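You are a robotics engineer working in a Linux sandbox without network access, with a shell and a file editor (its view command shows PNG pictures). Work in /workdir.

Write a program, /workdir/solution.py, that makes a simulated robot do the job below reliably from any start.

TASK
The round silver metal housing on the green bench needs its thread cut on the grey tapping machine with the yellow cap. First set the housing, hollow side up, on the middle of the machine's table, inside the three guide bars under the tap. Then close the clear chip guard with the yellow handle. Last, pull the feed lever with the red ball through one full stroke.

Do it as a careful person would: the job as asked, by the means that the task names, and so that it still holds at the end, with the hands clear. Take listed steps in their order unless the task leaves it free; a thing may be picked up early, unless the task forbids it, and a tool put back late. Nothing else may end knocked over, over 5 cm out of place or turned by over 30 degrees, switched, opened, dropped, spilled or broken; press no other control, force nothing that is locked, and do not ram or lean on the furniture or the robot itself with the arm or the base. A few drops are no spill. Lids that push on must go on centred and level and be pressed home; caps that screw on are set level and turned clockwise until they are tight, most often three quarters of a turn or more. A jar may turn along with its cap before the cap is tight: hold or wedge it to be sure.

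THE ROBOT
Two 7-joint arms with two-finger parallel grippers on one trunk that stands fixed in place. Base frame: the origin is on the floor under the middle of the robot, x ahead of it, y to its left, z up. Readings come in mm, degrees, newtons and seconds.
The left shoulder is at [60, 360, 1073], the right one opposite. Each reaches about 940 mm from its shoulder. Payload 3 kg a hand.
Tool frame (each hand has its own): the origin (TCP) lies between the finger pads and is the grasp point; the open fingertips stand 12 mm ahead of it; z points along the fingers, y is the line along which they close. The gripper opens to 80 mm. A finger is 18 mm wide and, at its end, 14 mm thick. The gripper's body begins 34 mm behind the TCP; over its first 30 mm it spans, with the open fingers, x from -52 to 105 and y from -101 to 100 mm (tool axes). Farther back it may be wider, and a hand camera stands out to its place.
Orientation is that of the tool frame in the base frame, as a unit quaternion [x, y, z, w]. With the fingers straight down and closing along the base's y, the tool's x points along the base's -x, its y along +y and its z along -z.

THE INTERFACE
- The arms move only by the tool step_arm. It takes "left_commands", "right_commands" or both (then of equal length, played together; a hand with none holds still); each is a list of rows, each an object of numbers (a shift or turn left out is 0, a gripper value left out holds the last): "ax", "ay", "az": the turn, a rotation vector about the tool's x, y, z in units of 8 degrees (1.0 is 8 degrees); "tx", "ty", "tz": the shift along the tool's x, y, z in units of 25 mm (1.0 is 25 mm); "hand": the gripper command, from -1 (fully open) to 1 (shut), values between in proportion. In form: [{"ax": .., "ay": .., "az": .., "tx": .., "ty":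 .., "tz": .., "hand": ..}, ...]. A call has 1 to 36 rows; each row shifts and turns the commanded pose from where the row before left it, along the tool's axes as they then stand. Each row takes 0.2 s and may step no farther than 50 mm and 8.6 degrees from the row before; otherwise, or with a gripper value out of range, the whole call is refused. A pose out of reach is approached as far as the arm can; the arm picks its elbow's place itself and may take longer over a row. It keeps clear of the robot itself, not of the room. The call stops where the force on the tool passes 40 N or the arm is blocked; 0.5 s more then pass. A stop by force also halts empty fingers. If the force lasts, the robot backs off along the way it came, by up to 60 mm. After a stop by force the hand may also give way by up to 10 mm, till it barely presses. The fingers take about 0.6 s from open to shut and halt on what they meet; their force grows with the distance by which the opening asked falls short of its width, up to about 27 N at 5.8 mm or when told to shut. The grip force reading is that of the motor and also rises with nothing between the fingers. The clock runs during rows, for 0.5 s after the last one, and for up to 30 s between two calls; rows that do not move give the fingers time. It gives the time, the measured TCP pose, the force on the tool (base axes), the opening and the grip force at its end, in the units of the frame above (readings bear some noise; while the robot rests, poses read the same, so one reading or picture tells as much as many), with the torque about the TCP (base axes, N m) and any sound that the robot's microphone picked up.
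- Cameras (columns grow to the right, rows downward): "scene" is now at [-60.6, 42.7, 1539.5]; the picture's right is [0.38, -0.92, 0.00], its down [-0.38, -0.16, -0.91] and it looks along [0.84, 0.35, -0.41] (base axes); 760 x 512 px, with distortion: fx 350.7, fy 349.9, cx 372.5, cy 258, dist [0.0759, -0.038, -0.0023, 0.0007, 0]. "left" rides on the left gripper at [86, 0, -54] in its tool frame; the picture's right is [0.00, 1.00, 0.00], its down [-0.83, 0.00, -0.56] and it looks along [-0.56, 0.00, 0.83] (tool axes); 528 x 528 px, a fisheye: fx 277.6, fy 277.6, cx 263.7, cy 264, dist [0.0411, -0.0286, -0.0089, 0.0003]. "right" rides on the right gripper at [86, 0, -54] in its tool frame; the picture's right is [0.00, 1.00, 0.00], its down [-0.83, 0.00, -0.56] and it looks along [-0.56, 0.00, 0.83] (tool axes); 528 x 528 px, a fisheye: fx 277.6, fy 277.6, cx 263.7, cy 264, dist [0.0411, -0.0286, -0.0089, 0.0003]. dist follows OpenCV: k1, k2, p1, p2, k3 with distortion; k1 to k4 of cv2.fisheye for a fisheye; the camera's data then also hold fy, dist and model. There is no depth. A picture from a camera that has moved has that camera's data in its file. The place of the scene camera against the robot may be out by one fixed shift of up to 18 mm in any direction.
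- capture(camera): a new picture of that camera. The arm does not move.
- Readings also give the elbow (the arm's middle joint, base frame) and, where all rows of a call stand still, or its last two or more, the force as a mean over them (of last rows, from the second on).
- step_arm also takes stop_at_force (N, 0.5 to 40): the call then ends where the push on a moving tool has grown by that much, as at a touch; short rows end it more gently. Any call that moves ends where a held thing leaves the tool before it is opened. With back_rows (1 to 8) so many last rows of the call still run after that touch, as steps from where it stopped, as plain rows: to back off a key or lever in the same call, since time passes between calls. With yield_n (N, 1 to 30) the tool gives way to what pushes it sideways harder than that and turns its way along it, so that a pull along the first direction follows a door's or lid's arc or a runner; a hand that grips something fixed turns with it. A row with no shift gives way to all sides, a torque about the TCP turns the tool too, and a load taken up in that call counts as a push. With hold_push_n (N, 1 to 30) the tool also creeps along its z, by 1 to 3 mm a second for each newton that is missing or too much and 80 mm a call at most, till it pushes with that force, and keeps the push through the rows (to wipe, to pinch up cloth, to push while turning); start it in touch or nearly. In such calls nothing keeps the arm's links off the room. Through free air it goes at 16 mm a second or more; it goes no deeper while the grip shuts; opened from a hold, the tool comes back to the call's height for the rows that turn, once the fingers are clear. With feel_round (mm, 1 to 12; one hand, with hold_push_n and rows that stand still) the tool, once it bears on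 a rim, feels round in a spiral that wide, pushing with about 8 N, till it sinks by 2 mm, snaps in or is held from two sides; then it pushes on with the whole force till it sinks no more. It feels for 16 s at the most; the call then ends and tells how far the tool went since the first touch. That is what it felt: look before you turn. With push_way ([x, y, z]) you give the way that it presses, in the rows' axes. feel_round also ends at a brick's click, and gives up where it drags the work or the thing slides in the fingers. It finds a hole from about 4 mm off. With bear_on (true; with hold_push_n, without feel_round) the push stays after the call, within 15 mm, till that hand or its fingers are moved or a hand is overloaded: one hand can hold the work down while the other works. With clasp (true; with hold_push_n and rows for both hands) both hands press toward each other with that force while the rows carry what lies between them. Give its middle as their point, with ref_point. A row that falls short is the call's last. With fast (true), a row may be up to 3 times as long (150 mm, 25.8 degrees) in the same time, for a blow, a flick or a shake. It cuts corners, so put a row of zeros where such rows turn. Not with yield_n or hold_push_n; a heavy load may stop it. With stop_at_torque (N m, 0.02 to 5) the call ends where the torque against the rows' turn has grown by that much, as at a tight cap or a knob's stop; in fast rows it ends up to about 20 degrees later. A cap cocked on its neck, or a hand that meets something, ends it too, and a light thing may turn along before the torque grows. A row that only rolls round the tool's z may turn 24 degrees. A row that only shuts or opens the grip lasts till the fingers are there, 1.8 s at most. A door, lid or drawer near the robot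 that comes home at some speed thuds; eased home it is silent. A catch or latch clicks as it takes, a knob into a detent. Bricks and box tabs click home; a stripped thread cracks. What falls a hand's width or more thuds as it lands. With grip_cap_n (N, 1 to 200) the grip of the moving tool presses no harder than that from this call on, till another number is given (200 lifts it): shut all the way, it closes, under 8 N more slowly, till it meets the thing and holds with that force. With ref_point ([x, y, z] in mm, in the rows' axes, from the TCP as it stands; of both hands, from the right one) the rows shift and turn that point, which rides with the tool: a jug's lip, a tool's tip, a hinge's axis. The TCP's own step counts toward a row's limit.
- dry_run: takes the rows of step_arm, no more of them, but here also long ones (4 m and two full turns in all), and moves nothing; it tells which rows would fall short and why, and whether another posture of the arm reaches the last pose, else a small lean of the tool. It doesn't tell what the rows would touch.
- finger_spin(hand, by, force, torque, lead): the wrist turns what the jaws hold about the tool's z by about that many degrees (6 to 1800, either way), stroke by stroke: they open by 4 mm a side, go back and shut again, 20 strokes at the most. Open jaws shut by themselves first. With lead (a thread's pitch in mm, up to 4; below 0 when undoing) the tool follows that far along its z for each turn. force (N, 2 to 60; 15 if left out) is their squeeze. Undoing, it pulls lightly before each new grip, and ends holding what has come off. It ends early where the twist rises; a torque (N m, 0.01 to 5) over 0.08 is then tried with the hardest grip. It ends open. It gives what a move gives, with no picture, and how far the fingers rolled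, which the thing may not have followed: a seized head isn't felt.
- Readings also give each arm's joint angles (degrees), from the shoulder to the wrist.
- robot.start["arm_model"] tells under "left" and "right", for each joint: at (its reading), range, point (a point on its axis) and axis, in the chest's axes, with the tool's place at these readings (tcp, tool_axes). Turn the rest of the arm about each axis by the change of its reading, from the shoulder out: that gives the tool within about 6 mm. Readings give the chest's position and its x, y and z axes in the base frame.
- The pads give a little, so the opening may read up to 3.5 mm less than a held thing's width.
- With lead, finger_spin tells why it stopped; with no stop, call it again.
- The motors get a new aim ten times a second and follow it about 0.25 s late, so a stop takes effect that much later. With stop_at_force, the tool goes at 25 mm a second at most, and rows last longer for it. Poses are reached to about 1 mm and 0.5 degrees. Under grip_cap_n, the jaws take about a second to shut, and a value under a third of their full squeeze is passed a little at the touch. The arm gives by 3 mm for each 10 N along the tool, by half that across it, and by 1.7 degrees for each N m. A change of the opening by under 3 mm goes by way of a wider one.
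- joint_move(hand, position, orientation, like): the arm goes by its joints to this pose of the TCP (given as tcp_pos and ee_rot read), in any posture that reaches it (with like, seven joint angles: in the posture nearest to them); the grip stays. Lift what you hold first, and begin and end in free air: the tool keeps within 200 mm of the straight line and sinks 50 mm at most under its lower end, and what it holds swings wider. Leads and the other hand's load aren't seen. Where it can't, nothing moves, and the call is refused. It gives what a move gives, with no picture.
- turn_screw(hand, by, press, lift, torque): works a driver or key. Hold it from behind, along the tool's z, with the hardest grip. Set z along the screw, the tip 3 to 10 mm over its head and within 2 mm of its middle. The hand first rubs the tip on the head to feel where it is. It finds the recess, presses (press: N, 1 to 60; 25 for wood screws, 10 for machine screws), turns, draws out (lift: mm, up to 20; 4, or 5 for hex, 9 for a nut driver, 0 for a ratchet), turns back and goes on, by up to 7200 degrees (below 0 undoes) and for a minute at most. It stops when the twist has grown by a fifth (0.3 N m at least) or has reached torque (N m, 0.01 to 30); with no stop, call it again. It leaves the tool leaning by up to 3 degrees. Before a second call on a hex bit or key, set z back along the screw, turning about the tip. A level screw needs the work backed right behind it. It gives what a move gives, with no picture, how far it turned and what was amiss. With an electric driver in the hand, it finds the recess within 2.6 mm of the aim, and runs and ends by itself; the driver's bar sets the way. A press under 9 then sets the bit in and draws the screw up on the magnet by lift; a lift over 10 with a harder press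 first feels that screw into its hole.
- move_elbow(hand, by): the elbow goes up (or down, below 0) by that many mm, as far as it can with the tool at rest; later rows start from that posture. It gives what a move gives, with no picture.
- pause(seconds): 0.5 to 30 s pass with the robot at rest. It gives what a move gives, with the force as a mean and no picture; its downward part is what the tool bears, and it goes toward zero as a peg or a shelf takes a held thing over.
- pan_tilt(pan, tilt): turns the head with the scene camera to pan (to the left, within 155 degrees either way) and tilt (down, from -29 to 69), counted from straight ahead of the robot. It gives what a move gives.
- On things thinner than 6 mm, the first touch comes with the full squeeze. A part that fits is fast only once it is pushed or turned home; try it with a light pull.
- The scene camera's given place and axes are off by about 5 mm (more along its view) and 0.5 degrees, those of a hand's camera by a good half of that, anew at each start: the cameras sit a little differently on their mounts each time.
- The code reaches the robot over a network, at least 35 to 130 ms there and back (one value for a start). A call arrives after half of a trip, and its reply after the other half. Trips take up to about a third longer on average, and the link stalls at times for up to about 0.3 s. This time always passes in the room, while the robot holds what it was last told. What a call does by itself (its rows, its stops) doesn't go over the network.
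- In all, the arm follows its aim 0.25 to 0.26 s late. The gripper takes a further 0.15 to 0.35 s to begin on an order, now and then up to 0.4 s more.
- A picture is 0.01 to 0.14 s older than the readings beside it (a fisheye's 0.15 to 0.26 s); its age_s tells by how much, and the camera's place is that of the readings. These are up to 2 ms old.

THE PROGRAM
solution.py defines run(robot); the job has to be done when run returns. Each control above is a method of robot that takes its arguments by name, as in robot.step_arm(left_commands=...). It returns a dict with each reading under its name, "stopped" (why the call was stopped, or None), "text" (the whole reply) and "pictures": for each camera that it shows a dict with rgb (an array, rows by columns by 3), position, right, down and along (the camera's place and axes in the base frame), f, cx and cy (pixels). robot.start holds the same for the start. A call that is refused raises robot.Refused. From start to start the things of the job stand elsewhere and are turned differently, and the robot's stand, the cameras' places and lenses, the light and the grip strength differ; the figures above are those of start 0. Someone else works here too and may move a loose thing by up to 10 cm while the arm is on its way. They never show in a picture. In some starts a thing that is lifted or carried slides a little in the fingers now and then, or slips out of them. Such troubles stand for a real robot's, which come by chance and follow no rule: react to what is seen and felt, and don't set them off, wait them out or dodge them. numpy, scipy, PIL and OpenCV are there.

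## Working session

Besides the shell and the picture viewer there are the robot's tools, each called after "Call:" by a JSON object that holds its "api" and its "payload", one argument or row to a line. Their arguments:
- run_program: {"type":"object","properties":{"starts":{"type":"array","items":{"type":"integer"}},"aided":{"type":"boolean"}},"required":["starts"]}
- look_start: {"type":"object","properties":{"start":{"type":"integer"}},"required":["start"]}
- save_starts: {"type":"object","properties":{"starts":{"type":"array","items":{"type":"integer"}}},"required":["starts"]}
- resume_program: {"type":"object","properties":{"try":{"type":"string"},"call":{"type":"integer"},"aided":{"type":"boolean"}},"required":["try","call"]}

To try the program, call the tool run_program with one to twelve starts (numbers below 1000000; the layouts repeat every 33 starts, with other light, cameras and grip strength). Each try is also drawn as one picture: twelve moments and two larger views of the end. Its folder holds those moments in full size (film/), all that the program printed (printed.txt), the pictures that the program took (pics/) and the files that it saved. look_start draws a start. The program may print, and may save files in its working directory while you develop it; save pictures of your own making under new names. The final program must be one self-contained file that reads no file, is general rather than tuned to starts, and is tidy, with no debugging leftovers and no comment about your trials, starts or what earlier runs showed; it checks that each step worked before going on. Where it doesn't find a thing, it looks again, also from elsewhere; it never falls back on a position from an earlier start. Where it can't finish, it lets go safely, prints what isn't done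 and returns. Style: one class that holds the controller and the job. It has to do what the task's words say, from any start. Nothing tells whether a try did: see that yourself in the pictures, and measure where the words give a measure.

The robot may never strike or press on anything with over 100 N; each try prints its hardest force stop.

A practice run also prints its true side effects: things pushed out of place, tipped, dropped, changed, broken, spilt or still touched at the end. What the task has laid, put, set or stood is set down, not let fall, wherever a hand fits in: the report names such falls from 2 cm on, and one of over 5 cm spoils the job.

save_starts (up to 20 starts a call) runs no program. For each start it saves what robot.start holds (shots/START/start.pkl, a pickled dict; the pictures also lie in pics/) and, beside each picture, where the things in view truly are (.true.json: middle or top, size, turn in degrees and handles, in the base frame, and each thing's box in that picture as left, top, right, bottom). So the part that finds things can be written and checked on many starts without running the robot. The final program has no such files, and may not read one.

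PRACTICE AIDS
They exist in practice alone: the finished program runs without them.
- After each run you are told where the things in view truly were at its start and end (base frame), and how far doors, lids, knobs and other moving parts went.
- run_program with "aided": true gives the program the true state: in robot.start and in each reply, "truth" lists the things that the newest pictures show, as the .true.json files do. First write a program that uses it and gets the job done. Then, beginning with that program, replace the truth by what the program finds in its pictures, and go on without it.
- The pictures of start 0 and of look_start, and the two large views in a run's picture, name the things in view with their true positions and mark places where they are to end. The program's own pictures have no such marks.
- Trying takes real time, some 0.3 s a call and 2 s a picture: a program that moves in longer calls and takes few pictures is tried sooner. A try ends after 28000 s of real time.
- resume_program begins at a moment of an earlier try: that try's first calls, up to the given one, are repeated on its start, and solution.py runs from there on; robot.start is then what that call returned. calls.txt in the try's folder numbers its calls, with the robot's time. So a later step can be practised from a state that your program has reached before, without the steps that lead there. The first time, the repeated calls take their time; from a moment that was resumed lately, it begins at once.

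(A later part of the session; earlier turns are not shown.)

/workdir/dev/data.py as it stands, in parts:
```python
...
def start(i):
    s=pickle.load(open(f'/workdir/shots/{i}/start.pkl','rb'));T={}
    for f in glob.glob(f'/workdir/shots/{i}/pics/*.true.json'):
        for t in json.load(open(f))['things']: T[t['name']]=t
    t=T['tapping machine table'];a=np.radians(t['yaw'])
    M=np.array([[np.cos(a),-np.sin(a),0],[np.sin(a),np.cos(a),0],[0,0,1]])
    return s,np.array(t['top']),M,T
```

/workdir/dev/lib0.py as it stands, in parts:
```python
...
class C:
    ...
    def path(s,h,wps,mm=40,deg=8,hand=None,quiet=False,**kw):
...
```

```bash
cd /workdir && cat src/a_head.py src/b_plan.py
```

```text
"""Cut the housing's thread: set it on the tapping machine, shut the guard, pull the lever.

Lengths are in mm and angles in degrees. Poses are 4 x 4 matrices. Most of the job is laid
out in the machine's frame: its origin is the middle of the table's top, x points to the
machine's front, y to the right of someone who faces it, and z up.
"""
import itertools

import cv2
import numpy as np
from scipy.spatial.transform import Rotation

HANDS = {"left": 1, "right": -1}

# The bench and the machine.
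TABLE_HEIGHT = 835.0
BENCH = -35.0
TABLE_FRONT = 105.0
GUARD_HINGE = np.array([62.0, 0.0, 230.0])
GUARD_OPEN = 100.0
HANDLE = np.array([31.7, 0.0, -84.8])  # the handle's bar, from the hinge of the shut guard
HANDLE_RADIUS = 6.0
LEVER_PIVOT = np.array([-30.0, 70.0, 285.0])
BALL = np.array([53.1, 0.0, 198.0])  # from the pivot, with the lever at rest
BALL_RADIUS = 18.0
STROKE = 100.0

# Upright blocks: x from, x to, y from, y to, z from, z to, radius of the upright edges.
BENCH_TOP = (-450, 405, -1500, 1500, -80, BENCH, 0)
TABLE = (-215, TABLE_FRONT, -110, 110, BENCH, 0, 22)
LEVER = (-45, 42, 52, 88, 270, 502, 15)
FIXTURES = (
    (-4, 4, -4, 4, 95, 130, 4),  # tap
    (-21, 21, -21, 21, 128, 240, 21),  # chuck and quill
    (-220, 52, -57, 57, 235, 365, 15),  # head
    (-125, 60, -60, 60, 362, 416, 40),  # cap
    (-220, -120, -50, 50, 0, 540, 50),  # column and motor
    (-60, 50, -268, -57, 236, 362, 0),  # control box
    (-450, 190, -1000, -378, BENCH, 420, 0),  # oven
    (-450, 172, 405, 850, BENCH, 400, 0),  # blow-off cabinet
)
GUARD = (  # from the hinge of the shut guard
    (-3, 3, -58, 58, -127, 4, 0),
    (0, 38, -45, 45, -91, -79, 0),
)
COIL_RADIUS = 50.0
COIL_HEIGHT = 62.0

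# The housing. Its place is the middle of its rim.
HOUSING_RADIUS = 55.0
HOUSING_HEIGHT = 40.0
LUG_REACH = 60.0
WALL_RADIUS = 49.5  # where the fingers close on the wall
WALL_OPENING = 24.0
GRIP_DEPTH = 5.0  # of the TCP under the rim

# Balls that cover the hand and wrist: x, y, z in the tool frame, and radius.
HAND_BALLS = np.array(
    [(0, y, -55, 22) for y in np.linspace(-80, 80, 7)]
    + [(0, y, -86, 30) for y in np.linspace(-72, 72, 5)]
    + [(-34, 0, -70, 20), (94, 0, -66, 21), (58, 0, -88, 12), (0, 62, -128, 30)]
    + [(0, 0, z, 48) for z in (-135, -170, -205, -240)], float)
# Balls that cover the forearm: up from the wrist, along the wrist's axis, and radius.
FOREARM_BALLS = np.array(
    [(0, 0, 55), (0, 45, 52), (0, 82, 48), (75, 88, 36), (150, 70, 40), (230, 0, 60),
     (310, 0, 68)], float)


class Unfinished(Exception):
    """The job cannot go on."""


class TappingJob:
    """The controller of the two arms, their eyes, and the job itself."""

    def __init__(self, robot):
        self.robot = robot
        self.readings = dict(robot.start)
        self.aims = {hand: self.measured_pose(hand) for hand in HANDS}
        self.random = np.random.default_rng(0)
        self.hand = None
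        self.machine = None
        self.housing = None
        self.lugs = None
        self.coils = []
        self.guard = GUARD_OPEN

    # ------------------------------------------------------------------ geometry

    @staticmethod
    def pose(position=(0, 0, 0), axis="z", angle=0.0):
        """A pose at a position, turned about one axis."""
        pose = np.eye(4)
        i, j = {"y": (2, 0), "z": (0, 1)}[axis]
        cos, sin = np.cos(np.radians(angle)), np.sin(np.radians(angle))
        pose[i, i], pose[i, j], pose[j, i], pose[j, j] = cos, -sin, sin, cos
        pose[:3, 3] = position
        return pose

    @staticmethod
    def carried(pose, points):
        """Points of a pose's own frame, in the frame that the pose is given in."""
        return np.asarray(points) @ pose[:3, :3].T + pose[:3, 3]

    def tool(self, position, heading, tilt):
        """A tool pose with its camera on top and its fingers closing along a level line.

        At heading 0 it faces the machine; the tilt is counted from straight down.
        """
        return self.pose(position, "z", heading + 180) @ self.pose(axis="y", angle=-tilt) \
            @ np.diag([1.0, -1.0, -1.0, 1.0])

    def backed(self, pose, distance):
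        """The tool pose drawn back along its fingers."""
        return pose @ self.pose((0, 0, -distance))

    def handle_at(self, angle):
        return self.carried(self.pose(GUARD_HINGE, "y", -angle), HANDLE)

    def ball_at(self, angle):
        return self.carried(self.pose(LEVER_PIVOT, "y", angle), BALL)

    @staticmethod
    def leg(start, end):
        """The shift and the rotation vector (in the start's axes) between poses."""
        turn = np.swapaxes(start[..., :3, :3], -1, -2) @ end[..., :3, :3]
        return end[..., :3, 3] - start[..., :3, 3], Rotation.from_matrix(turn).as_rotvec()

    # ------------------------------------------------------------------ controller

    def call(self, control, **arguments):
        """Use a control of the robot and keep its readings."""
        reply = getattr(self.robot, control)(**arguments)
        self.readings.update(reply)
        return reply

    def reading(self, name):
        return np.array(self.readings[f"{self.hand}_{name}"], float)

    def measured_pose(self, hand):
        pose = self.pose(self.readings[f"{hand}_tcp_pos"])
        pose[:3, :3] = Rotation.from_quat(self.readings[f"{hand}_ee_rot"]).as_matrix()
        return pose

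    def here(self):
        """The working hand's measured pose in the machine's frame."""
        return np.linalg.inv(self.machine) @ self.measured_pose(self.hand)

    def play(self, rows, **options):
        """Play rows on the working hand; tell whether they all ran."""
        for first in range(0, len(rows), 36):
            commands = {f"{self.hand}_commands": rows[first:first + 36]}
            if self.call("step_arm", **commands, **options)["stopped"]:
                self.call("pause", seconds=0.5)
                self.aims[self.hand] = self.measured_pose(self.hand)
                return False
        return True

    def move(self, *poses, pace=25.0, touch=None):
        """Go straight through poses of the machine's frame; tell whether the hand got there.

        The pace is in mm a row. With touch, the move ends at a push of so many newtons.
        """
        rows, aim = [], self.aims[self.hand]
        for goal in self.machine @ np.array(poses):
            shift, turn = self.leg(aim, goal)
            count = int(max(np.linalg.norm(shift) / pace,
                            np.degrees(np.linalg.norm(turn)) / np.clip(pace / 4, 1.5, 6))) + 1
            axes, step = aim[:3, :3], Rotation.from_rotvec(turn / count).as_matrix()
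            for _ in range(count):
                row = np.concatenate([np.degrees(turn) / 8, axes.T @ shift / 25]) / count
                rows.append(dict(zip(("ax", "ay", "az", "tx", "ty", "tz"), row.tolist())))
                axes = axes @ step
            aim = goal
        rest = [{"tz": 0.0}]
        if not self.play(rows + rest, **({"stop_at_force": touch} if touch else {})):
            return False
        reached = self.measured_pose(self.hand)
        shift, turn = self.leg(reached, aim)
        miss, twist = np.linalg.norm(shift), np.degrees(np.linalg.norm(turn))
        self.aims[self.hand] = aim if miss < 4 and twist < 1.5 else reached
        return miss < 10 and twist < 4

    def set_fingers(self, opening):
        """Open the fingers to a width, or shut them with 0; give the width they came to."""
        for _ in range(3):
            ran = self.play([{"hand": 1 - opening / 40}] + [{"tz": 0.0}] * 2)
            if ran and (opening == 0 or abs(self.reading("grip_width") - opening) < 3):
                break
        return float(self.reading("grip_width"))

    def picture(self, camera):
        """A picture taken at rest, with its camera's data in the base frame."""
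        self.call("pause", seconds=0.5)
        return dict(self.call("capture", camera=camera)["pictures"][camera])

    def park(self, hand):
        """Bring an arm, by its joints, to its waiting pose beside the trunk."""
        pose = self.tool((330, 400 * HANDS[hand], 1400), 180 - 20 * HANDS[hand], 0)
        self.call("joint_move", hand=hand, position=pose[:3, 3].tolist(),
                  orientation=Rotation.from_matrix(pose[:3, :3]).as_quat().tolist(),
                  like=[-8.0, -30.0, 0.0, 98.0, 0.0, 112.0, -188.0 + 20])
        self.aims[hand] = self.measured_pose(hand)

    # ------------------------------------------------------------------ planning

    def arm(self, hand, angles):
        """For rows of joint angles: the tool's pose, and a point and an axis of each joint."""
        model = self.robot.start["arm_model"][hand]
        turn = np.tile(np.array(self.readings["chest axes"], float).T, (len(angles), 1, 1))
        shift = np.tile(np.array(self.readings["chest position"], float), (len(angles), 1))
        changes = np.radians(angles - model["at"]).T[..., None, None]
        points, axes = [], []
        for point, axis, change in zip(np.array(model["point"]), np.array(model["axis"]), changes):
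            points.append(turn @ point + shift)
            axes.append(turn @ axis)
            cross = np.cross(np.eye(3), axis / np.linalg.norm(axis))
            turn = turn @ (np.eye(3) + np.sin(change) * cross
                           + (1 - np.cos(change)) * (cross @ cross))
            shift = points[-1] - turn @ point
        tool = np.tile(np.eye(4), (len(angles), 1, 1))
        tool[:, :3, :3] = turn @ np.array(model["tool_axes"]).T
        tool[:, :3, 3] = turn @ np.array(model["tcp"]) + shift
        return tool, np.stack(points, 1), np.stack(axes, 1)

    @staticmethod
    def offsets(points, blocks):
        """How far points lie beside, and over or under, each of some upright blocks."""
        blocks = np.array(blocks, np.float32)
        low, high, radius = blocks[:, 0:6:2], blocks[:, 1:6:2], blocks[:, 6]
        x, y, z = (np.abs(points[..., i, None].astype(np.float32) - (low + high)[:, i] / 2)
                   - (high - low)[:, i] / 2 for i in range(3))
        return np.hypot(np.maximum(x + radius, 0), np.maximum(y + radius, 0)) - radius, z

    def distance(self, points, blocks):
        beside, over = self.offsets(points, blocks)
        return np.hypot(np.maximum(beside, 0), np.maximum(over, 0)).min(-1)

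    def coil_blocks(self):
        r = COIL_RADIUS + 6
        return [(x - r, x + r, y - r, y + r, BENCH, BENCH + COIL_HEIGHT, r) for x, y in self.coils]

    def clearance(self, hand, tool, points, axes, guard, handled):
        """The least distance between the arm, in each of its postures, and the room."""
        side = HANDS[hand]
        fingers = [(0, y * s, z, 11) for y, z in ((19, 2), (34, -22)) for s in (1, -1)]
        own = np.vstack([HAND_BALLS, fingers]) * (1, side, 1, 1)
        upward = axes[:, 4] * side
        forearm = (points[:, None, 5] + FOREARM_BALLS[:, 0, None] * upward[:, None]
                   - FOREARM_BALLS[:, 1, None] * side * axes[:, None, 5])
        centres = np.concatenate([
            forearm, own[:, :3] @ np.swapaxes(tool[:, :3, :3], 1, 2) + tool[:, None, :3, 3]], 1)
        centres = self.carried(np.linalg.inv(self.machine), centres)
        radii = np.concatenate([FOREARM_BALLS[:, 2], own[:, 3]])
        blocks = list(FIXTURES) + self.coil_blocks() + ([] if handled == "lever" else [LEVER])
        room = np.minimum(self.distance(centres, blocks),
                          self.distance(centres, (BENCH_TOP, TABLE)) + 10)
        others = {"guard": self.distance(
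            self.carried(np.linalg.inv(self.pose(GUARD_HINGE, "y", -guard)), centres), GUARD)}
        if handled is None and self.housing is not None:
            x, y, z = self.housing[:3, 3]
            r = LUG_REACH
            others["housing"] = self.distance(centres, [(x - r, x + r, y - r, y + r, BENCH, z, r)])
        for name, apart in others.items():
            if name == handled:
                apart = apart + np.where(np.arange(len(radii)) >= len(radii) - 4, 100, 8)
            room = np.minimum(room, apart)
        return (room - radii).min(1)

    def rehearse(self, hand, routes, handled=None, guards=None, angles=None):
        """Follow routes of poses with the arm's model, from its present posture or given ones.

        Gives each route's margin and the posture that it ends in. A margin is the clearance in
        mm, less where the arm falls short, is stretched or comes near a joint's end; over 0
        the route can be taken. Handled names what the fingers may touch.
        """
        routes = self.machine @ np.asarray(routes)
        if angles is None:
            angles = np.tile(np.array(self.readings[f"{hand}_joint angles"]), (len(routes), 1))
        low, high = np.array(self.robot.start["arm_model"][hand]["range"]).T
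        tool, points, axes = self.arm(hand, angles)
        start, margin = tool, np.full(len(routes), 30.0)
        guards = [self.guard] * routes.shape[1] if guards is None else guards
        for index, guard in enumerate(guards):
            shift, turn = self.leg(start, routes[:, index])
            count = int(max(np.linalg.norm(shift, axis=1).max() / 25,
                            np.linalg.norm(turn, axis=1).max() / 0.12)) + 1
            for step in range(1, count + 1):
                goal = start.copy()
                goal[:, :3, 3] += shift * step / count
                goal[:, :3, :3] = start[:, :3, :3] @ Rotation.from_rotvec(
                    turn * step / count).as_matrix()
                for _ in range(4 if step == count else 2):
                    angles = np.clip(angles + self.joint_step(tool, points, axes, goal), low, high)
                    tool, points, axes = self.arm(hand, angles)
                miss, twist = (np.linalg.norm(part, axis=1) for part in self.leg(tool, goal))
                shown = guard + (guards[max(index - 1, 0)] - guard) * (1 - step / count)
                margin = np.minimum.reduce([
                    margin, self.clearance(hand, tool, points, axes, shown, handled),
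                    np.maximum(40 - 12 * (miss + 200 * twist), -200),
                    4 + 2 * np.minimum(angles - low, high - angles).min(1),
                    4 + np.abs(angles[:, 3] - 27)])
            start = routes[:, index]
        return margin, angles

    @staticmethod
    def joint_step(tool, points, axes, goal):
        """The least change of the joints that takes the tool to a nearby pose."""
        jacobian = np.concatenate([np.cross(axes, tool[:, None, :3, 3] - points) / 300, axes], 2)
        turn = goal[:, :3, :3] @ np.swapaxes(tool[:, :3, :3], 1, 2)
        error = np.concatenate([(goal - tool)[:, :3, 3] / 300,
                                Rotation.from_matrix(turn).as_rotvec()], 1)
        square = np.swapaxes(jacobian, 1, 2) @ jacobian + 3e-4 * np.eye(6)
        change = np.degrees(jacobian @ np.linalg.solve(square, error[..., None]))[..., 0]
        return change / np.maximum(np.abs(change).max(1, keepdims=True) / 15, 1)

    def bearing(self, hand, point):
        """The heading that points from a shoulder to a point of the machine's frame."""
        shoulder = np.add(self.robot.start["arm_model"][hand]["point"][0],
                          self.readings["chest position"])
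        x, y, _ = self.carried(np.linalg.inv(self.machine), shoulder) - point
        return np.degrees(np.arctan2(y, x))

    def approaches(self, hand, goal):
        """Ways to a pose, each with a cost: straight, or round by the space before the machine."""
        start = np.linalg.inv(self.machine) @ self.measured_pose(hand)
        ways = [([start, start, goal], 0.0)]
        middle = (start[:3, 3] + goal[:3, 3]) / 2
        for x, aside, tilt in itertools.product((200, 260, 320), (-130, 0, 130), (15, 40)):
            heading = self.bearing(hand, np.array([x - 200, middle[1] + aside, 0]))
            corners = [self.tool((x, middle[1] + aside, max(end[2, 3], 90)), heading, tilt)
                       for end in (start, goal)]
            ways.append((corners + [goal], 4 + abs(aside) / 100))
        return ways

    def plan(self, hand, routes, costs, **scene):
        """The best of some routes: its worth, its index and the way to its first pose."""
        routes, costs = np.asarray(routes), np.asarray(costs, float)
        _, postures = self.rehearse(hand, routes[:, :1])
        worth = self.rehearse(hand, routes, angles=postures, **scene)[0] - costs
        ranked = np.argsort(-worth)
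        ranked = np.concatenate([ranked[:3], ranked[3:36:4]])
        options = [(index, way, cost + costs[index]) for index in ranked
                   for way, cost in self.approaches(hand, routes[index, 0])]
        indices, ways, costs = (np.array(column) for column in zip(*options))
        before, postures = self.rehearse(hand, ways)
        margin = np.minimum(
            before + 3, self.rehearse(hand, routes[indices], angles=postures, **scene)[0])
        best = np.argmax(np.where(margin > 2, margin - costs, margin - 1000))
        return (margin[best] - costs[best] if margin[best] > 2 else -np.inf), \
            indices[best], ways[best]

    def begin(self, what, options, opening=None, **scene):
        """Take a hand to the start of the best route for a task, and give that route.

        Options gives, for a hand, a list of (route, cost). The working hand stays in use
        unless the other would do clearly better.
        """
        plans = {}
        for hand in sorted(HANDS, key=lambda name: name != self.hand):
            routes, costs = zip(*options(hand))
            worth, index, way = self.plan(hand, routes, costs, **scene)
            plans[hand] = (worth + (8 if hand == self.hand else 0), routes[index], way)
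            if hand == self.hand and worth > 8:
                break
        hand = max(plans, key=lambda name: plans[name][0])
        worth, route, way = plans[hand]
        if worth == -np.inf:
            raise Unfinished(f"no arm has a clear way to {what}")
        if hand != self.hand:
            self.withdraw()
            self.hand = hand
        if not self.move(*way):
            raise Unfinished(f"the arm was held up on its way to {what}")
        if opening is not None:
            self.set_fingers(opening)
        return list(route)

    def withdraw(self):
        """Take the working hand away from the machine and park it."""
        if self.hand is None:
            return
        spots = [self.tool((x, y, 520), self.bearing(self.hand, np.array([x - 200, y, 0])), 15)
                 for x in (300, 380) for y in (-150, 0, 150)]
        worth, _, way = self.plan(self.hand, [[spot] for spot in spots], [0] * len(spots))
        if worth == -np.inf or not self.move(*way):
            raise Unfinished("the arm found no clear way back from the machine")
        self.park(self.hand)
        self.hand = None
```

```bash
cd /workdir && cat dev/cam.py dev/data.py dev/kin.py dev/kin2.py dev/lib0.py; cat solution.py
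```

```text
import numpy as np, cv2, pickle
from PIL import Image, ImageDraw
def project(pic,P):
    P=np.asarray(P,float);d=P-pic['position']
    x,y,z=d@pic['right'],d@pic['down'],d@pic['along'];k=pic['dist']
    if pic['model']=='fisheye':
        r=np.hypot(x,y)+1e-9;t=np.arctan2(r,z);t2=t*t
        s=t*(1+t2*(k[0]+t2*(k[1]+t2*(k[2]+t2*k[3]))))/r
        u,v=x*s,y*s;ok=t<1.15
    else:
        zz=np.maximum(z,1e-6);a,b=x/zz,y/zz;r2=a*a+b*b;g=1+r2*(k[0]+r2*(k[1]+r2*k[4]))
        u=a*g+2*k[2]*a*b+k[3]*(r2+2*a*a);v=b*g+k[2]*(r2+2*b*b)+2*k[3]*a*b;ok=(z>0)&(r2<2.2)
    return np.where(ok,u*pic['f']+pic['cx'],-1e4),np.where(ok,v*pic['fy']+pic['cy'],-1e4)
def ray(pic,u,v):
    K=np.array([[pic['f'],0,pic['cx']],[0,pic['fy'],pic['cy']],[0,0,1]]);p=np.array([[[u,v]]],float)
    q=(cv2.fisheye.undistortPoints(p,K,np.array(pic['dist'])) if pic['model']=='fisheye' else cv2.undistortPoints(p,K,np.array(pic['dist'])))[0,0]
    d=q[0]*pic['right']+q[1]*pic['down']+pic['along'];return d/np.linalg.norm(d)
def ortho(pic,o,ex,ey,xr,yr,s,grid=0):
    xs=np.arange(xr[0],xr[1],1/s);ys=np.arange(yr[1],yr[0],-1/s)
    P=np.asarray(o,float)+xs[None,:,None]*np.asarray(ex,float)+ys[:,None,None]*np.asarray(ey,float)
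    u,v=project(pic,P);im=cv2.remap(pic['rgb'],u.astype('f4'),v.astype('f4'),cv2.INTER_CUBIC)
    im=Image.fromarray(im)
    if grid:
        d=ImageDraw.Draw(im)
        for x in range(-2000,2000,grid):
            for y in range(-2000,2000,grid):
                if xr[0]<=x<=xr[1] and yr[0]<=y<=yr[1]:
                    a,b=(x-xr[0])*s,(yr[1]-y)*s;d.rectangle((a-1,b-1,a,b),fill='cyan' if x and y else 'red')
            if xr[0]<=x<=xr[1]: d.text(((x-xr[0])*s-5,0),str(x),fill='yellow')
            if yr[0]<=x<=yr[1]: d.text((0,(yr[1]-x)*s-5),str(x),fill='yellow')
    return im
def sheet(ims,n,name):
    w=max(i.size[0] for i in ims);h=max(i.size[1] for i in ims)
    M=Image.new('RGB',(w*n,h*((len(ims)+n-1)//n)))
    for i,im in enumerate(ims):M.paste(im,((i%n)*w,(i//n)*h))
    M.save('/workdir/pics/'+name+'.png')
import pickle, json, glob, numpy as np, os
def start(i):
    s=pickle.load(open(f'/workdir/shots/{i}/start.pkl','rb'));T={}
    for f in glob.glob(f'/workdir/shots/{i}/pics/*.true.json'):
        for t in json.load(open(f))['things']: T[t['name']]=t
    t=T['tapping machine table'];a=np.radians(t['yaw'])
    M=np.array([[np.cos(a),-np.sin(a),0],[np.sin(a),np.cos(a),0],[0,0,1]])
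    return s,np.array(t['top']),M,T
import numpy as np, pickle
from scipy.spatial.transform import Rotation as Rot
def rod(a,t):
    a=np.asarray(a,float);K=np.array([[0,-a[2],a[1]],[a[2],0,-a[0]],[-a[1],a[0],0]])
    return np.eye(3)+np.sin(t)*K+(1-np.cos(t))*K@K
def fk(m,q):
    R=np.eye(3);p=np.zeros(3);P=[];A=[]
    for i in range(7):
        a=np.array(m['axis'][i]);a/=np.linalg.norm(a);c=np.array(m['point'][i])
        P.append(R@c+p);A.append(R@a)
        Ri=rod(a,np.radians(q[i]-m['at'][i]))
        p=p+R@(c-Ri@c);R=R@Ri
    return R@np.array(m['tcp'])+p,R@np.array(m['tool_axes']).T,np.array(P),np.array(A)
if __name__=='__main__':
    np.set_printoptions(precision=2,suppress=True)
    for i in (0,5):
        s=pickle.load(open(f'shots/{i}/start.pkl','rb'))
        for h in ('left','right'):
            p,R,P,A=fk(s['arm_model'][h],np.zeros(7))
            print(h,p,R,P,A,sep='\n')
    m=s['arm_model']
    for i in range(8):
        s=pickle.load(open(f'shots/{i}/start.pkl','rb'))
        for h in ('left','right'):
            p,R,P,A=fk(m[h],s[h+'_joint angles'])
            print(h,p+[0,0,1073]-s[h+'_tcp_pos'],P[3]+[0,0,1073]-s[h+'_elbow'], s[h+'_joint angles'],s[h+'_ee_rot'])
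import numpy as np
from scipy.spatial.transform import Rotation as Rot
def chain(m,q,chest=np.array([0,0,1073.])):
    q=np.atleast_2d(q);n=len(q);R=np.tile(np.eye(3),(n,1,1));p=np.tile(chest,(n,1));P=[];A=[]
    for i in range(7):
        a=np.array(m['axis'][i]);a=a/np.linalg.norm(a);c=np.array(m['point'][i])
        P.append(R@c+p);A.append(R@a)
        K=np.cross(np.eye(3),a);t=np.radians(q[:,i]-m['at'][i])[:,None,None]
        R=R@(np.eye(3)+np.sin(t)*K+(1-np.cos(t))*(K@K));p=P[-1]-R@c
    return R@np.array(m['tcp'])+p,R@np.array(m['tool_axes']).T,np.stack(P,1),np.stack(A,1)
def step(m,q,p1,R1,gain=0,W=None):
    p,R,P,A=chain(m,q)
    J=np.concatenate([np.cross(A,p[:,None]-P)/300,A],2).transpose(0,2,1)
    e=np.concatenate([(p1-p)/300,Rot.from_matrix(R1@R.transpose(0,2,1)).as_rotvec()],1)
    W=np.ones(7) if W is None else W
    Jt=(J*W).transpose(0,2,1)
    dq=(Jt@np.linalg.solve(J@Jt+1e-4*np.eye(6),e[...,None]))[...,0]
    return q+np.degrees(dq)
import numpy as np, pickle
from scipy.spatial.transform import Rotation as Rot
np.set_printoptions(precision=1,suppress=True,linewidth=150)
def unit(v):
    v=np.asarray(v,float);return v/np.linalg.norm(v)
def frame(z,xh):
    z=unit(z);x=unit(np.asarray(xh,float)-z*np.dot(z,xh));return np.column_stack([x,np.cross(z,x),z])
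class C:
    def __init__(s,robot):
        s.r=robot;s.last={};s.cmd={};s.truth={};s.upd(robot.start);s.n=0
    def upd(s,o):
        s.last.update(o)
        for t in o.get('truth',[]) or []: s.truth[t['name']]=t
        return o
    def pose(s,h):
        return np.array(s.last[h+'_tcp_pos']),Rot.from_quat(s.last[h+'_ee_rot']).as_matrix()
    def rows(s,h,wps,mm=40,deg=8,hand=None):
        p,R=s.cmd.get(h) or s.pose(h);rows=[]
        for p1,R1 in wps:
            rv=Rot.from_matrix(R.T@R1).as_rotvec()
            n=max(1,int(np.ceil(max(np.linalg.norm(p1-p)/mm,np.degrees(np.linalg.norm(rv))/deg))))
            d=(p1-p)/n
            for i in range(n):
                t=R.T@d/25;a=np.degrees(rv/n)/8
                r=dict(tx=t[0],ty=t[1],tz=t[2],ax=a[0],ay=a[1],az=a[2]);r={k:float(v) for k,v in r.items()}
                if hand is not None:r['hand']=hand
                rows.append(r);R=R@Rot.from_rotvec(rv/n).as_matrix()
            p=p1;R=R1
        return rows
    def path(s,h,wps,mm=40,deg=8,hand=None,quiet=False,**kw):
        rows=s.rows(h,[(np.array(a,float),b) for a,b in wps],mm,deg,hand)
        for i in range(0,len(rows),36):
            o=s.upd(s.r.step_arm(**{h+'_commands':rows[i:i+36]},**kw))
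            s.cmd[h]=(np.array(wps[-1][0],float),wps[-1][1])
            if o['stopped']: print('STOP',o['stopped'][:70]);s.cmd[h]=None;break
        if np.linalg.norm(s.pose(h)[0]-wps[-1][0])>8: s.cmd[h]=None
        if not quiet: s.rep(h,wps[-1])
        return o
    def rep(s,h,w):
        p,R=s.pose(h);o=s.last
        print(h,p,'err',p-w[0],round(np.degrees(Rot.from_matrix(R.T@w[1]).magnitude()),1),'q',o[h+'_joint angles'],'F',o[h+'_ft_force'],o[h+'_ft_torque'],'w',o[h+'_grip_width'],o[h+'_gripper_force'])
    def go(s,h,p,R,**kw): return s.path(h,[(p,R)],**kw)
    def jm(s,h,p,R,like=None):
        kw={} if like is None else dict(like=[float(x) for x in like])
        o=s.upd(s.r.joint_move(hand=h,position=[float(x) for x in p],orientation=[float(x) for x in Rot.from_matrix(R).as_quat()],**kw));s.cmd[h]=(np.array(p,float),R);s.rep(h,(p,R));return o
    def grip(s,h,w,n=1,**kw):
        o=s.upd(s.r.step_arm(**{h+'_commands':[dict(hand=1-w/40)]*n},**kw));print('grip',o[h+'_grip_width'],o[h+'_gripper_force'],o[h+'_ft_force']);return o
    def snap(s,cam,name):
        s.upd(s.r.pause(seconds=0.5));o=s.upd(s.r.capture(camera=cam));pickle.dump(s.last,open(name+'.pkl','wb'));return o['pictures'][cam]
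    def H(s):
        t=s.truth['bare bearing housing'];return t['centre'],t['yaw'],t['tilt']
    def feel(s,h,tag='',sec=1):
        o=s.upd(s.r.pause(seconds=sec));print(tag,o[h+'_tcp_pos'],'F',o[h+'_ft_force'],o[h+'_ft_torque'],'w',o[h+'_grip_width'],o[h+'_gripper_force'],s.H())
    def mach(s):
        t=s.truth['tapping machine table'];a=np.radians(t['yaw'])
        return np.array(t['top']),Rot.from_rotvec([0,0,a]).as_matrix()
def tool(head,tilt,roll=0):
    h,t=np.radians([head,tilt])
    R=frame([np.sin(t)*np.cos(h),np.sin(t)*np.sin(h),-np.cos(t)],[np.cos(t)*np.cos(h),np.cos(t)*np.sin(h),np.sin(t)])
    return R@Rot.from_rotvec([0,0,np.radians(roll)]).as_matrix()
import numpy as np, pickle
from scipy.spatial.transform import Rotation as Rot
np.set_printoptions(precision=1,suppress=True,linewidth=150)
def unit(v):
    v=np.asarray(v,float);return v/np.linalg.norm(v)
def frame(z,xh):
    z=unit(z);x=unit(np.asarray(xh,float)-z*np.dot(z,xh));return np.column_stack([x,np.cross(z,x),z])
class C:
    def __init__(s,robot):
        s.r=robot;s.last={};s.cmd={};s.truth={};s.upd(robot.start);s.n=0
    def upd(s,o):
        s.last.update(o)
        for t in o.get('truth',[]) or []: s.truth[t['name']]=t
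        return o
    def pose(s,h):
        return np.array(s.last[h+'_tcp_pos']),Rot.from_quat(s.last[h+'_ee_rot']).as_matrix()
    def rows(s,h,wps,mm=40,deg=8,hand=None):
        p,R=s.cmd.get(h) or s.pose(h);rows=[]
        for p1,R1 in wps:
            rv=Rot.from_matrix(R.T@R1).as_rotvec()
            n=max(1,int(np.ceil(max(np.linalg.norm(p1-p)/mm,np.degrees(np.linalg.norm(rv))/deg))))
            d=(p1-p)/n
            for i in range(n):
                t=R.T@d/25;a=np.degrees(rv/n)/8
                r=dict(tx=t[0],ty=t[1],tz=t[2],ax=a[0],ay=a[1],az=a[2]);r={k:float(v) for k,v in r.items()}
                if hand is not None:r['hand']=hand
                rows.append(r);R=R@Rot.from_rotvec(rv/n).as_matrix()
            p=p1;R=R1
        return rows
    def path(s,h,wps,mm=40,deg=8,hand=None,quiet=False,**kw):
        rows=s.rows(h,[(np.array(a,float),b) for a,b in wps],mm,deg,hand)
        for i in range(0,len(rows),36):
            o=s.upd(s.r.step_arm(**{h+'_commands':rows[i:i+36]},**kw))
            s.cmd[h]=(np.array(wps[-1][0],float),wps[-1][1])
            if o['stopped']: print('STOP',o['stopped'][:70]);s.cmd[h]=None;break
        if np.linalg.norm(s.pose(h)[0]-wps[-1][0])>8: s.cmd[h]=None
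        if not quiet: s.rep(h,wps[-1])
        return o
    def rep(s,h,w):
        p,R=s.pose(h);o=s.last
        print(h,p,'err',p-w[0],round(np.degrees(Rot.from_matrix(R.T@w[1]).magnitude()),1),'q',o[h+'_joint angles'],'F',o[h+'_ft_force'],o[h+'_ft_torque'],'w',o[h+'_grip_width'],o[h+'_gripper_force'])
    def go(s,h,p,R,**kw): return s.path(h,[(p,R)],**kw)
    def jm(s,h,p,R,like=None):
        kw={} if like is None else dict(like=[float(x) for x in like])
        o=s.upd(s.r.joint_move(hand=h,position=[float(x) for x in p],orientation=[float(x) for x in Rot.from_matrix(R).as_quat()],**kw));s.cmd[h]=(np.array(p,float),R);s.rep(h,(p,R));return o
    def grip(s,h,w,n=1,**kw):
        o=s.upd(s.r.step_arm(**{h+'_commands':[dict(hand=1-w/40)]*n},**kw));print('grip',o[h+'_grip_width'],o[h+'_gripper_force'],o[h+'_ft_force']);return o
    def snap(s,cam,name):
        s.upd(s.r.pause(seconds=0.5));o=s.upd(s.r.capture(camera=cam));pickle.dump(s.last,open(name+'.pkl','wb'));return o['pictures'][cam]
    def H(s):
        t=s.truth['bare bearing housing'];return t['centre'],t['yaw'],t['tilt']
    def feel(s,h,tag='',sec=1):
        o=s.upd(s.r.pause(seconds=sec));print(tag,o[h+'_tcp_pos'],'F',o[h+'_ft_force'],o[h+'_ft_torque'],'w',o[h+'_grip_width'],o[h+'_gripper_force'],s.H())
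    def mach(s):
        t=s.truth['tapping machine table'];a=np.radians(t['yaw'])
        return np.array(t['top']),Rot.from_rotvec([0,0,a]).as_matrix()
def tool(head,tilt,roll=0):
    h,t=np.radians([head,tilt])
    R=frame([np.sin(t)*np.cos(h),np.sin(t)*np.sin(h),-np.cos(t)],[np.cos(t)*np.cos(h),np.cos(t)*np.sin(h),np.sin(t)])
    return R@Rot.from_rotvec([0,0,np.radians(roll)]).as_matrix()
def run(robot):
    import sys;sys.stdout=open('log.txt','w',buffering=1)
    c=C(robot);h='right';o,M=c.mach();W=lambda x,y,z:o+M@np.array([x,y,z],float)
    def ang(n): return c.truth['tapping machine '+n]['now']
    def st(tag):
        r=c.upd(robot.pause(seconds=.5));print(tag,'tcp',M.T@(c.pose(h)[0]-o),'F',M.T@r[h+'_ft_force'],'w',r[h+'_grip_width'],'H',M.T@(c.H()[0]-o),c.H()[1:],'guard',ang('chip guard'),'lever',ang('feed lever'),[l for l in r['text'].split('\n') if 'sound' in l])
    def snd(r): print([l for l in r['text'].split('\n') if 'sound' in l or 'hear' in l],[k for k in r if 'sound' in k])
    H=np.array(c.H()[0]);az=300;n=np.array([np.cos(np.radians(az)),np.sin(np.radians(az)),0]);R=tool(az+90,33)
    G=H+48*n;G[2]=838
    c.jm(h,G+[0,0,120],R,like=[-20,20,20,130,0,20,-165])
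    c.go(h,G+[0,0,30],R,hand=1-22/40);c.snap(h,'g0');st('hover')
    c.go(h,G,R,mm=5,stop_at_force=4)
    c.go(h,G-[0,0,6],R,mm=1,stop_at_force=3);st('floor');G[2]=c.pose(h)[0][2]+1;c.go(h,G,R)
    c.grip(h,0);c.go(h,G+[0,0,15],R,mm=5);c.snap(h,'g1');st('lift')
    P=lambda x,z:W(x,0,0)*[1,1,0]+48*n+[0,0,G[2]+z]
    c.go(h,P(190,15),R,mm=25);c.snap(h,'c1')
    c.go(h,P(190,47),R,mm=10);c.snap(h,'c2');c.snap('scene','c2s')
    c.go(h,P(55,47),R,mm=12);c.snap(h,'c3');c.snap('scene','c3s');st('over')
    c.go(h,P(55,30),R,mm=1.5,stop_at_force=3);st('down')
    c.grip(h,20,3);c.snap(h,'c4');st('open')
    c.path(h,[(P(55,35+25),R),(P(130,35+40),R)],mm=12)
    R=tool(0,50)
    c.go(h,W(170,0,90),R,hand=1-36/40);c.snap(h,'p0');st('look')
    c.go(h,W(140,0,24),R);c.snap(h,'p1')
    c.go(h,W(85,0,24),R,mm=5,stop_at_force=12);c.snap(h,'p2');st('push')
    c.go(h,W(64,0,24),R,mm=4,stop_at_force=12);c.snap(h,'p3');st('push');c.snap('scene','p3s')
    c.go(h,W(95,0,35),R);c.snap(h,'p4');st('pushed')
    c.path(h,[(W(230,0,70),R),(W(240,0,300),R)],hand=1);c.snap(h,'d0')
    z=np.array([-np.sin(np.radians(50)),0,-np.cos(np.radians(50))]);x=np.array([z[2],0,-z[0]])
    bar=lambda a:np.array([62+90.5*np.cos(np.radians(a-69.5)),0,230+90.5*np.sin(np.radians(a-69.5))])
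    c.go(h,W(*(bar(100)+30*x+0*z)),R);c.snap(h,'d1');st('above')
    for a in (100,92,84,76,68,60):
        c.go(h,W(*(bar(a)+15*x+0*z)),R,mm=5,stop_at_force=15,quiet=True);st(a)
    c.snap(h,'d2')
    c.path(h,[(W(*(bar(60)+22*x)),R),(W(*(bar(60)+22*x-28*z)),R),(W(*(bar(60)-28*z)),R)],mm=10)
    for a in (60,45,30,15,5,0,-4):
        r=c.go(h,W(*(bar(a)-18*z)),R,mm=4,stop_at_force=8,quiet=True);snd(r);st(a)
    c.snap(h,'d3');c.snap('scene','d3s')
    c.go(h,W(200,0,190),R);c.snap(h,'d4');st('closed')
    R=tool(0,75)
    ball=lambda a:np.array([-30+190.4*np.sin(np.radians(a+15)),70,285+190.4*np.cos(np.radians(a+15))])
    c.path(h,[(W(230,70,400),R),(W(*(ball(0)+[90,0,24])),R)],hand=-1);c.snap(h,'l0')
    c.go(h,W(*ball(0)),R,mm=10);c.snap(h,'l1');c.grip(h,0);st('ball')
    for a in list(range(10,91,10))+[94,97,100,103]:
        r=c.go(h,W(*ball(a)),tool(0,75),mm=8,stop_at_force=25,quiet=True);snd(r);st(a)
        if a in (50,100,103):c.snap(h,'l%d'%a);c.snap('scene','ls%d'%a)
    c.path(h,[(W(*ball(a)),R) for a in range(95,-1,-5)]);st('back');c.snap('scene','ls0')
    c.grip(h,80,3);c.go(h,W(250,70,480),R);st('end');c.snap('scene','e1');robot.pause(seconds=5);c.snap('scene','e2');print(c.truth)
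```

View /workdir/start0/pics/000_scene.png

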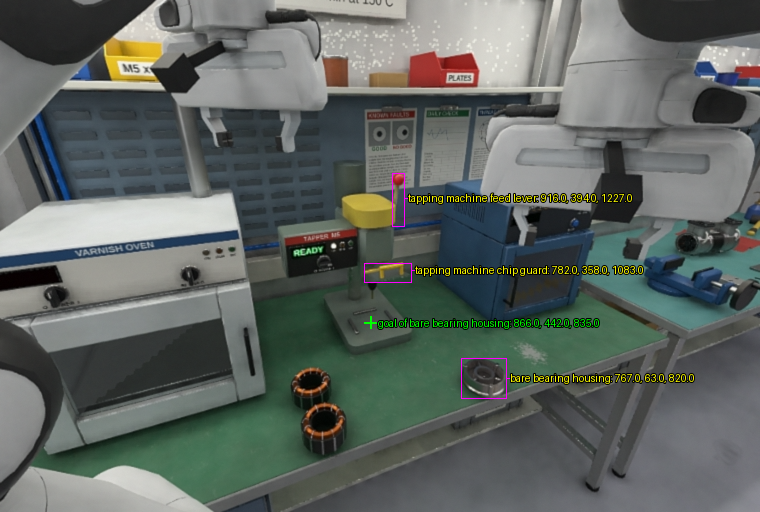

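```bash
cd /workdir && python3 -c "
import sys;sys.path.insert(0,'dev')
from data import *
np.set_printoptions(precision=1,suppress=True,linewidth=150)
s,o,M,T=start(4)
for k,v in T.items(): print(k,{a:b for a,b in v.items() if a not in('name',)})
print(s.keys()); print(s['arm_model']['left']); print(s['text'])
for i in range(20):
    s,o,M,T=start(i)
    print(i,o,T['tapping machine table']['yaw'],[ (k[:14],(M.T@(np.array(v['centre'])-o))[:2].round().tolist()) for k,v in T.items() if 'housing' in k or 'coil' in k or 'stator' in k], s['head pan, tilt'])
"; ls runs runs/008*
```

```text
bare bearing housing {'centre': [611.0, -292.0, 820.0], 'size': [114.0, 114.0, 40.0], 'yaw': 48.0, 'tilt': 0, 'foot_top_z': [800.0, 840.0], 'box': [94, 202, 137, 247]}
tapping machine table {'top': [875.0, -50.0, 835.0], 'size': [126.0, 126.0], 'yaw': -180.0}
tapping machine chip guard {'centre': [756.0, -50.0, 1083.0], 'handles': [[735.0, -50.0, 1111.0]], 'moves': 'turns', 'axis': [0.0, 1.0, 0.0], 'pivot': [813.0, -50.0, 1065.0], 'now': 100.0, 'shut_open': [0.0, 100.0], 'box': [159, 324, 212, 353]}
tapping machine feed lever {'centre': [876.0, -120.0, 1227.0], 'handles': [[856.0, -120.0, 1304.0]], 'moves': 'turns', 'axis': [0.0, -1.0, 0.0], 'pivot': [905.0, -120.0, 1120.0], 'now': -0.0, 'shut_open': [0.0, 100.0], 'box': [136, 396, 167, 442]}
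dict_keys(['stopped', 'text', 'time_s', 'left_tcp_pos', 'left_ee_rot', 'left_ft_force', 'left_ft_torque', 'left_grip_width', 'left_gripper_force', 'left_joint angles', 'left_elbow', 'right_tcp_pos', 'right_ee_rot', 'right_ft_force', 'right_ft_torque', 'right_grip_width', 'right_gripper_force', 'right_joint angles', 'right_elbow', 'chest position', 'chest axes', 'head pan, tilt', 'pictures', 'arm_model'])
{'at': [23.24, -16.47, 9.49, 86.29, 2.85, 109.95, 33.33], 'range': [[-164.0, 164.0], [-99.0, 99.0], [-164.0, 164.0], [6.0, 174.0], [-164.0, 164.0], [-33.0, 179.0], [-209.0, 119.0]], 'point': [[60.0, 360.0, 0.0], [60.0, 360.0, 0.0], [-22.3, 395.4, 303.0], [44.0, 352.1, 326.1], [319.9, 165.8, 534.6], [319.9, 165.8, 534.6], [393.4, 117.4, 427.6]], 'axis': [[0.0, 0.0, -1.0], [0.3947, 0.9188, 0.0], [0.2606, -0.1119, -0.959], [0.5345, 0.8439, 0.0468], [-0.7854, 0.5164, -0.3412], [0.5494, 0.8356, 0.0], [0.0, 0.0001, 1.0]], 'slides': [False, False, False, False, False, False, False], 'tcp': [393.4, 117.4, 327.6], 'tool_axes': [[-1.0, -0.0001, 0.0], [-0.0001, 1.0, -0.0001], [0.0, -0.0001, -1.0]]}
time_s: 0.0
left_tcp_pos: [393.3, 117.3, 1400.6]
left_ee_rot: [0.0, 1.0, 0.0, 0.0]
left_ft_force: [-0.2, -0.1, -0.8]
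left_ft_torque: [-0.04, -0.01, 0.01]
left_grip_width: 80.1
left_gripper_force: 0.1
left_joint angles: [23.2, -16.5, 9.5, 86.3, 2.9, 109.9, 33.3]
left_elbow: [44.5, 348.6, 1399.7]
right_tcp_pos: [369.5, -179.0, 1432.0]
right_ee_rot: [0.0, 1.0, 0.0, 0.0]
right_ft_force: [-0.2, -0.3, -0.5]
right_ft_torque: [0.03, 0.04, 0.0]
right_grip_width: 80.2
right_gripper_force: 0.1
right_joint angles: [18.9, -21.7, 7.3, 85.6, 3.0, 116.0, 27.0]
right_elbow: [18.2, -363.3, 1395.4]
chest position: [0.2, 0.0, 1073.0]
chest axes: [[1.0, 0.0, 0.0], [0.0, 1.0, 0.0], [0.0, 0.0, 1.0]]
head pan, tilt: [-10.1, 33.7]
0 [866. 442. 835.] -135.0 [('bare bearing h', [338.0, 198.0])] [22.4, 24.5]
1 [875. 150. 835.] -180.0 [('bare bearing h', [258.0, 171.0])] [-9.7, 33.4]
2 [ 619. -619.  835.] 135.0 [('bare bearing h', [270.0, 62.0])] [-27.2, 31.4]
3 [925.  50. 835.] 180.0 [('bare bearing h', [204.0, 108.0])] [13.9, 28.4]
4 [875. -50. 835.] -180.0 [('bare bearing h', [264.0, 242.0])] [-10.1, 33.7]
5 [875.  50. 835.] -180.0 [('bare bearing h', [331.0, 85.0])] [14.9, 31.8]
6 [ 937. -371.  835.] 135.0 [('bare bearing h', [181.0, 253.0])] [-19.0, 36.3]
7 [ 925. -200.  835.] -180.0 [('bare bearing h', [337.0, 102.0])] [-7.1, 32.5]
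8 [ 925. -300.  835.] 180.0 [('bare bearing h', [313.0, 222.0])] [-22.9, 36.3]
9 [875. -50. 835.] -180.0 [('bare bearing h', [201.0, 237.0])] [-14.9, 23.6]
10 [875. 250. 835.] -180.0 [('bare bearing h', [202.0, -154.0])] [3.0, 23.7]
11 [925. 400. 835.] 180.0 [('bare bearing h', [318.0, 303.0])] [17.4, 35.3]
12 [875. 250. 835.] -180.0 [('bare bearing h', [216.0, 264.0])] [12.7, 31.0]
13 [875.  50. 835.] 180.0 [('bare bearing h', [191.0, 212.0])] [-6.2, 23.2]
14 [875.  50. 835.] 180.0 [('bare bearing h', [310.0, 6.0])] [7.6, 29.9]
15 [ 875. -150.  835.] -180.0 [('bare bearing h', [203.0, 244.0])] [-26.2, 28.4]
16 [ 925. -100.  835.] -180.0 [('bare bearing h', [238.0, 209.0])] [-25.1, 29.1]
17 [875. 100. 835.] -180.0 [('bare bearing h', [194.0, -1.0])] [-11.9, 36.3]
18 [875. 150. 835.] 180.0 [('bare bearing h', [338.0, 326.0])] [6.2, 30.7]
19 [925. 100. 835.] -180.0 [('bare bearing h', [257.0, -23.0])] [0.0, 28.5]
runs:
002_start4
003_start4
004_start4
005_start4
006_start4
007_start16
007_start37
007_start4
008_start37

runs/008_start37:
c1.pkl
c2.pkl
c2s.pkl
c3.pkl
c3s.pkl
c4.pkl
calls.txt
d0.pkl
d1.pkl
d2.pkl
d3.pkl
d3s.pkl
d4.pkl
e1.pkl
e2.pkl
film
film.png
g0.pkl
g1.pkl
l0.pkl
l1.pkl
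l100.pkl
l103.pkl
l50.pkl
log.txt
ls0.pkl
ls100.pkl
ls103.pkl
ls50.pkl
p0.pkl
p1.pkl
p2.pkl
p3.pkl
p3s.pkl
p4.pkl
pics
printed.txt
solution.py
```

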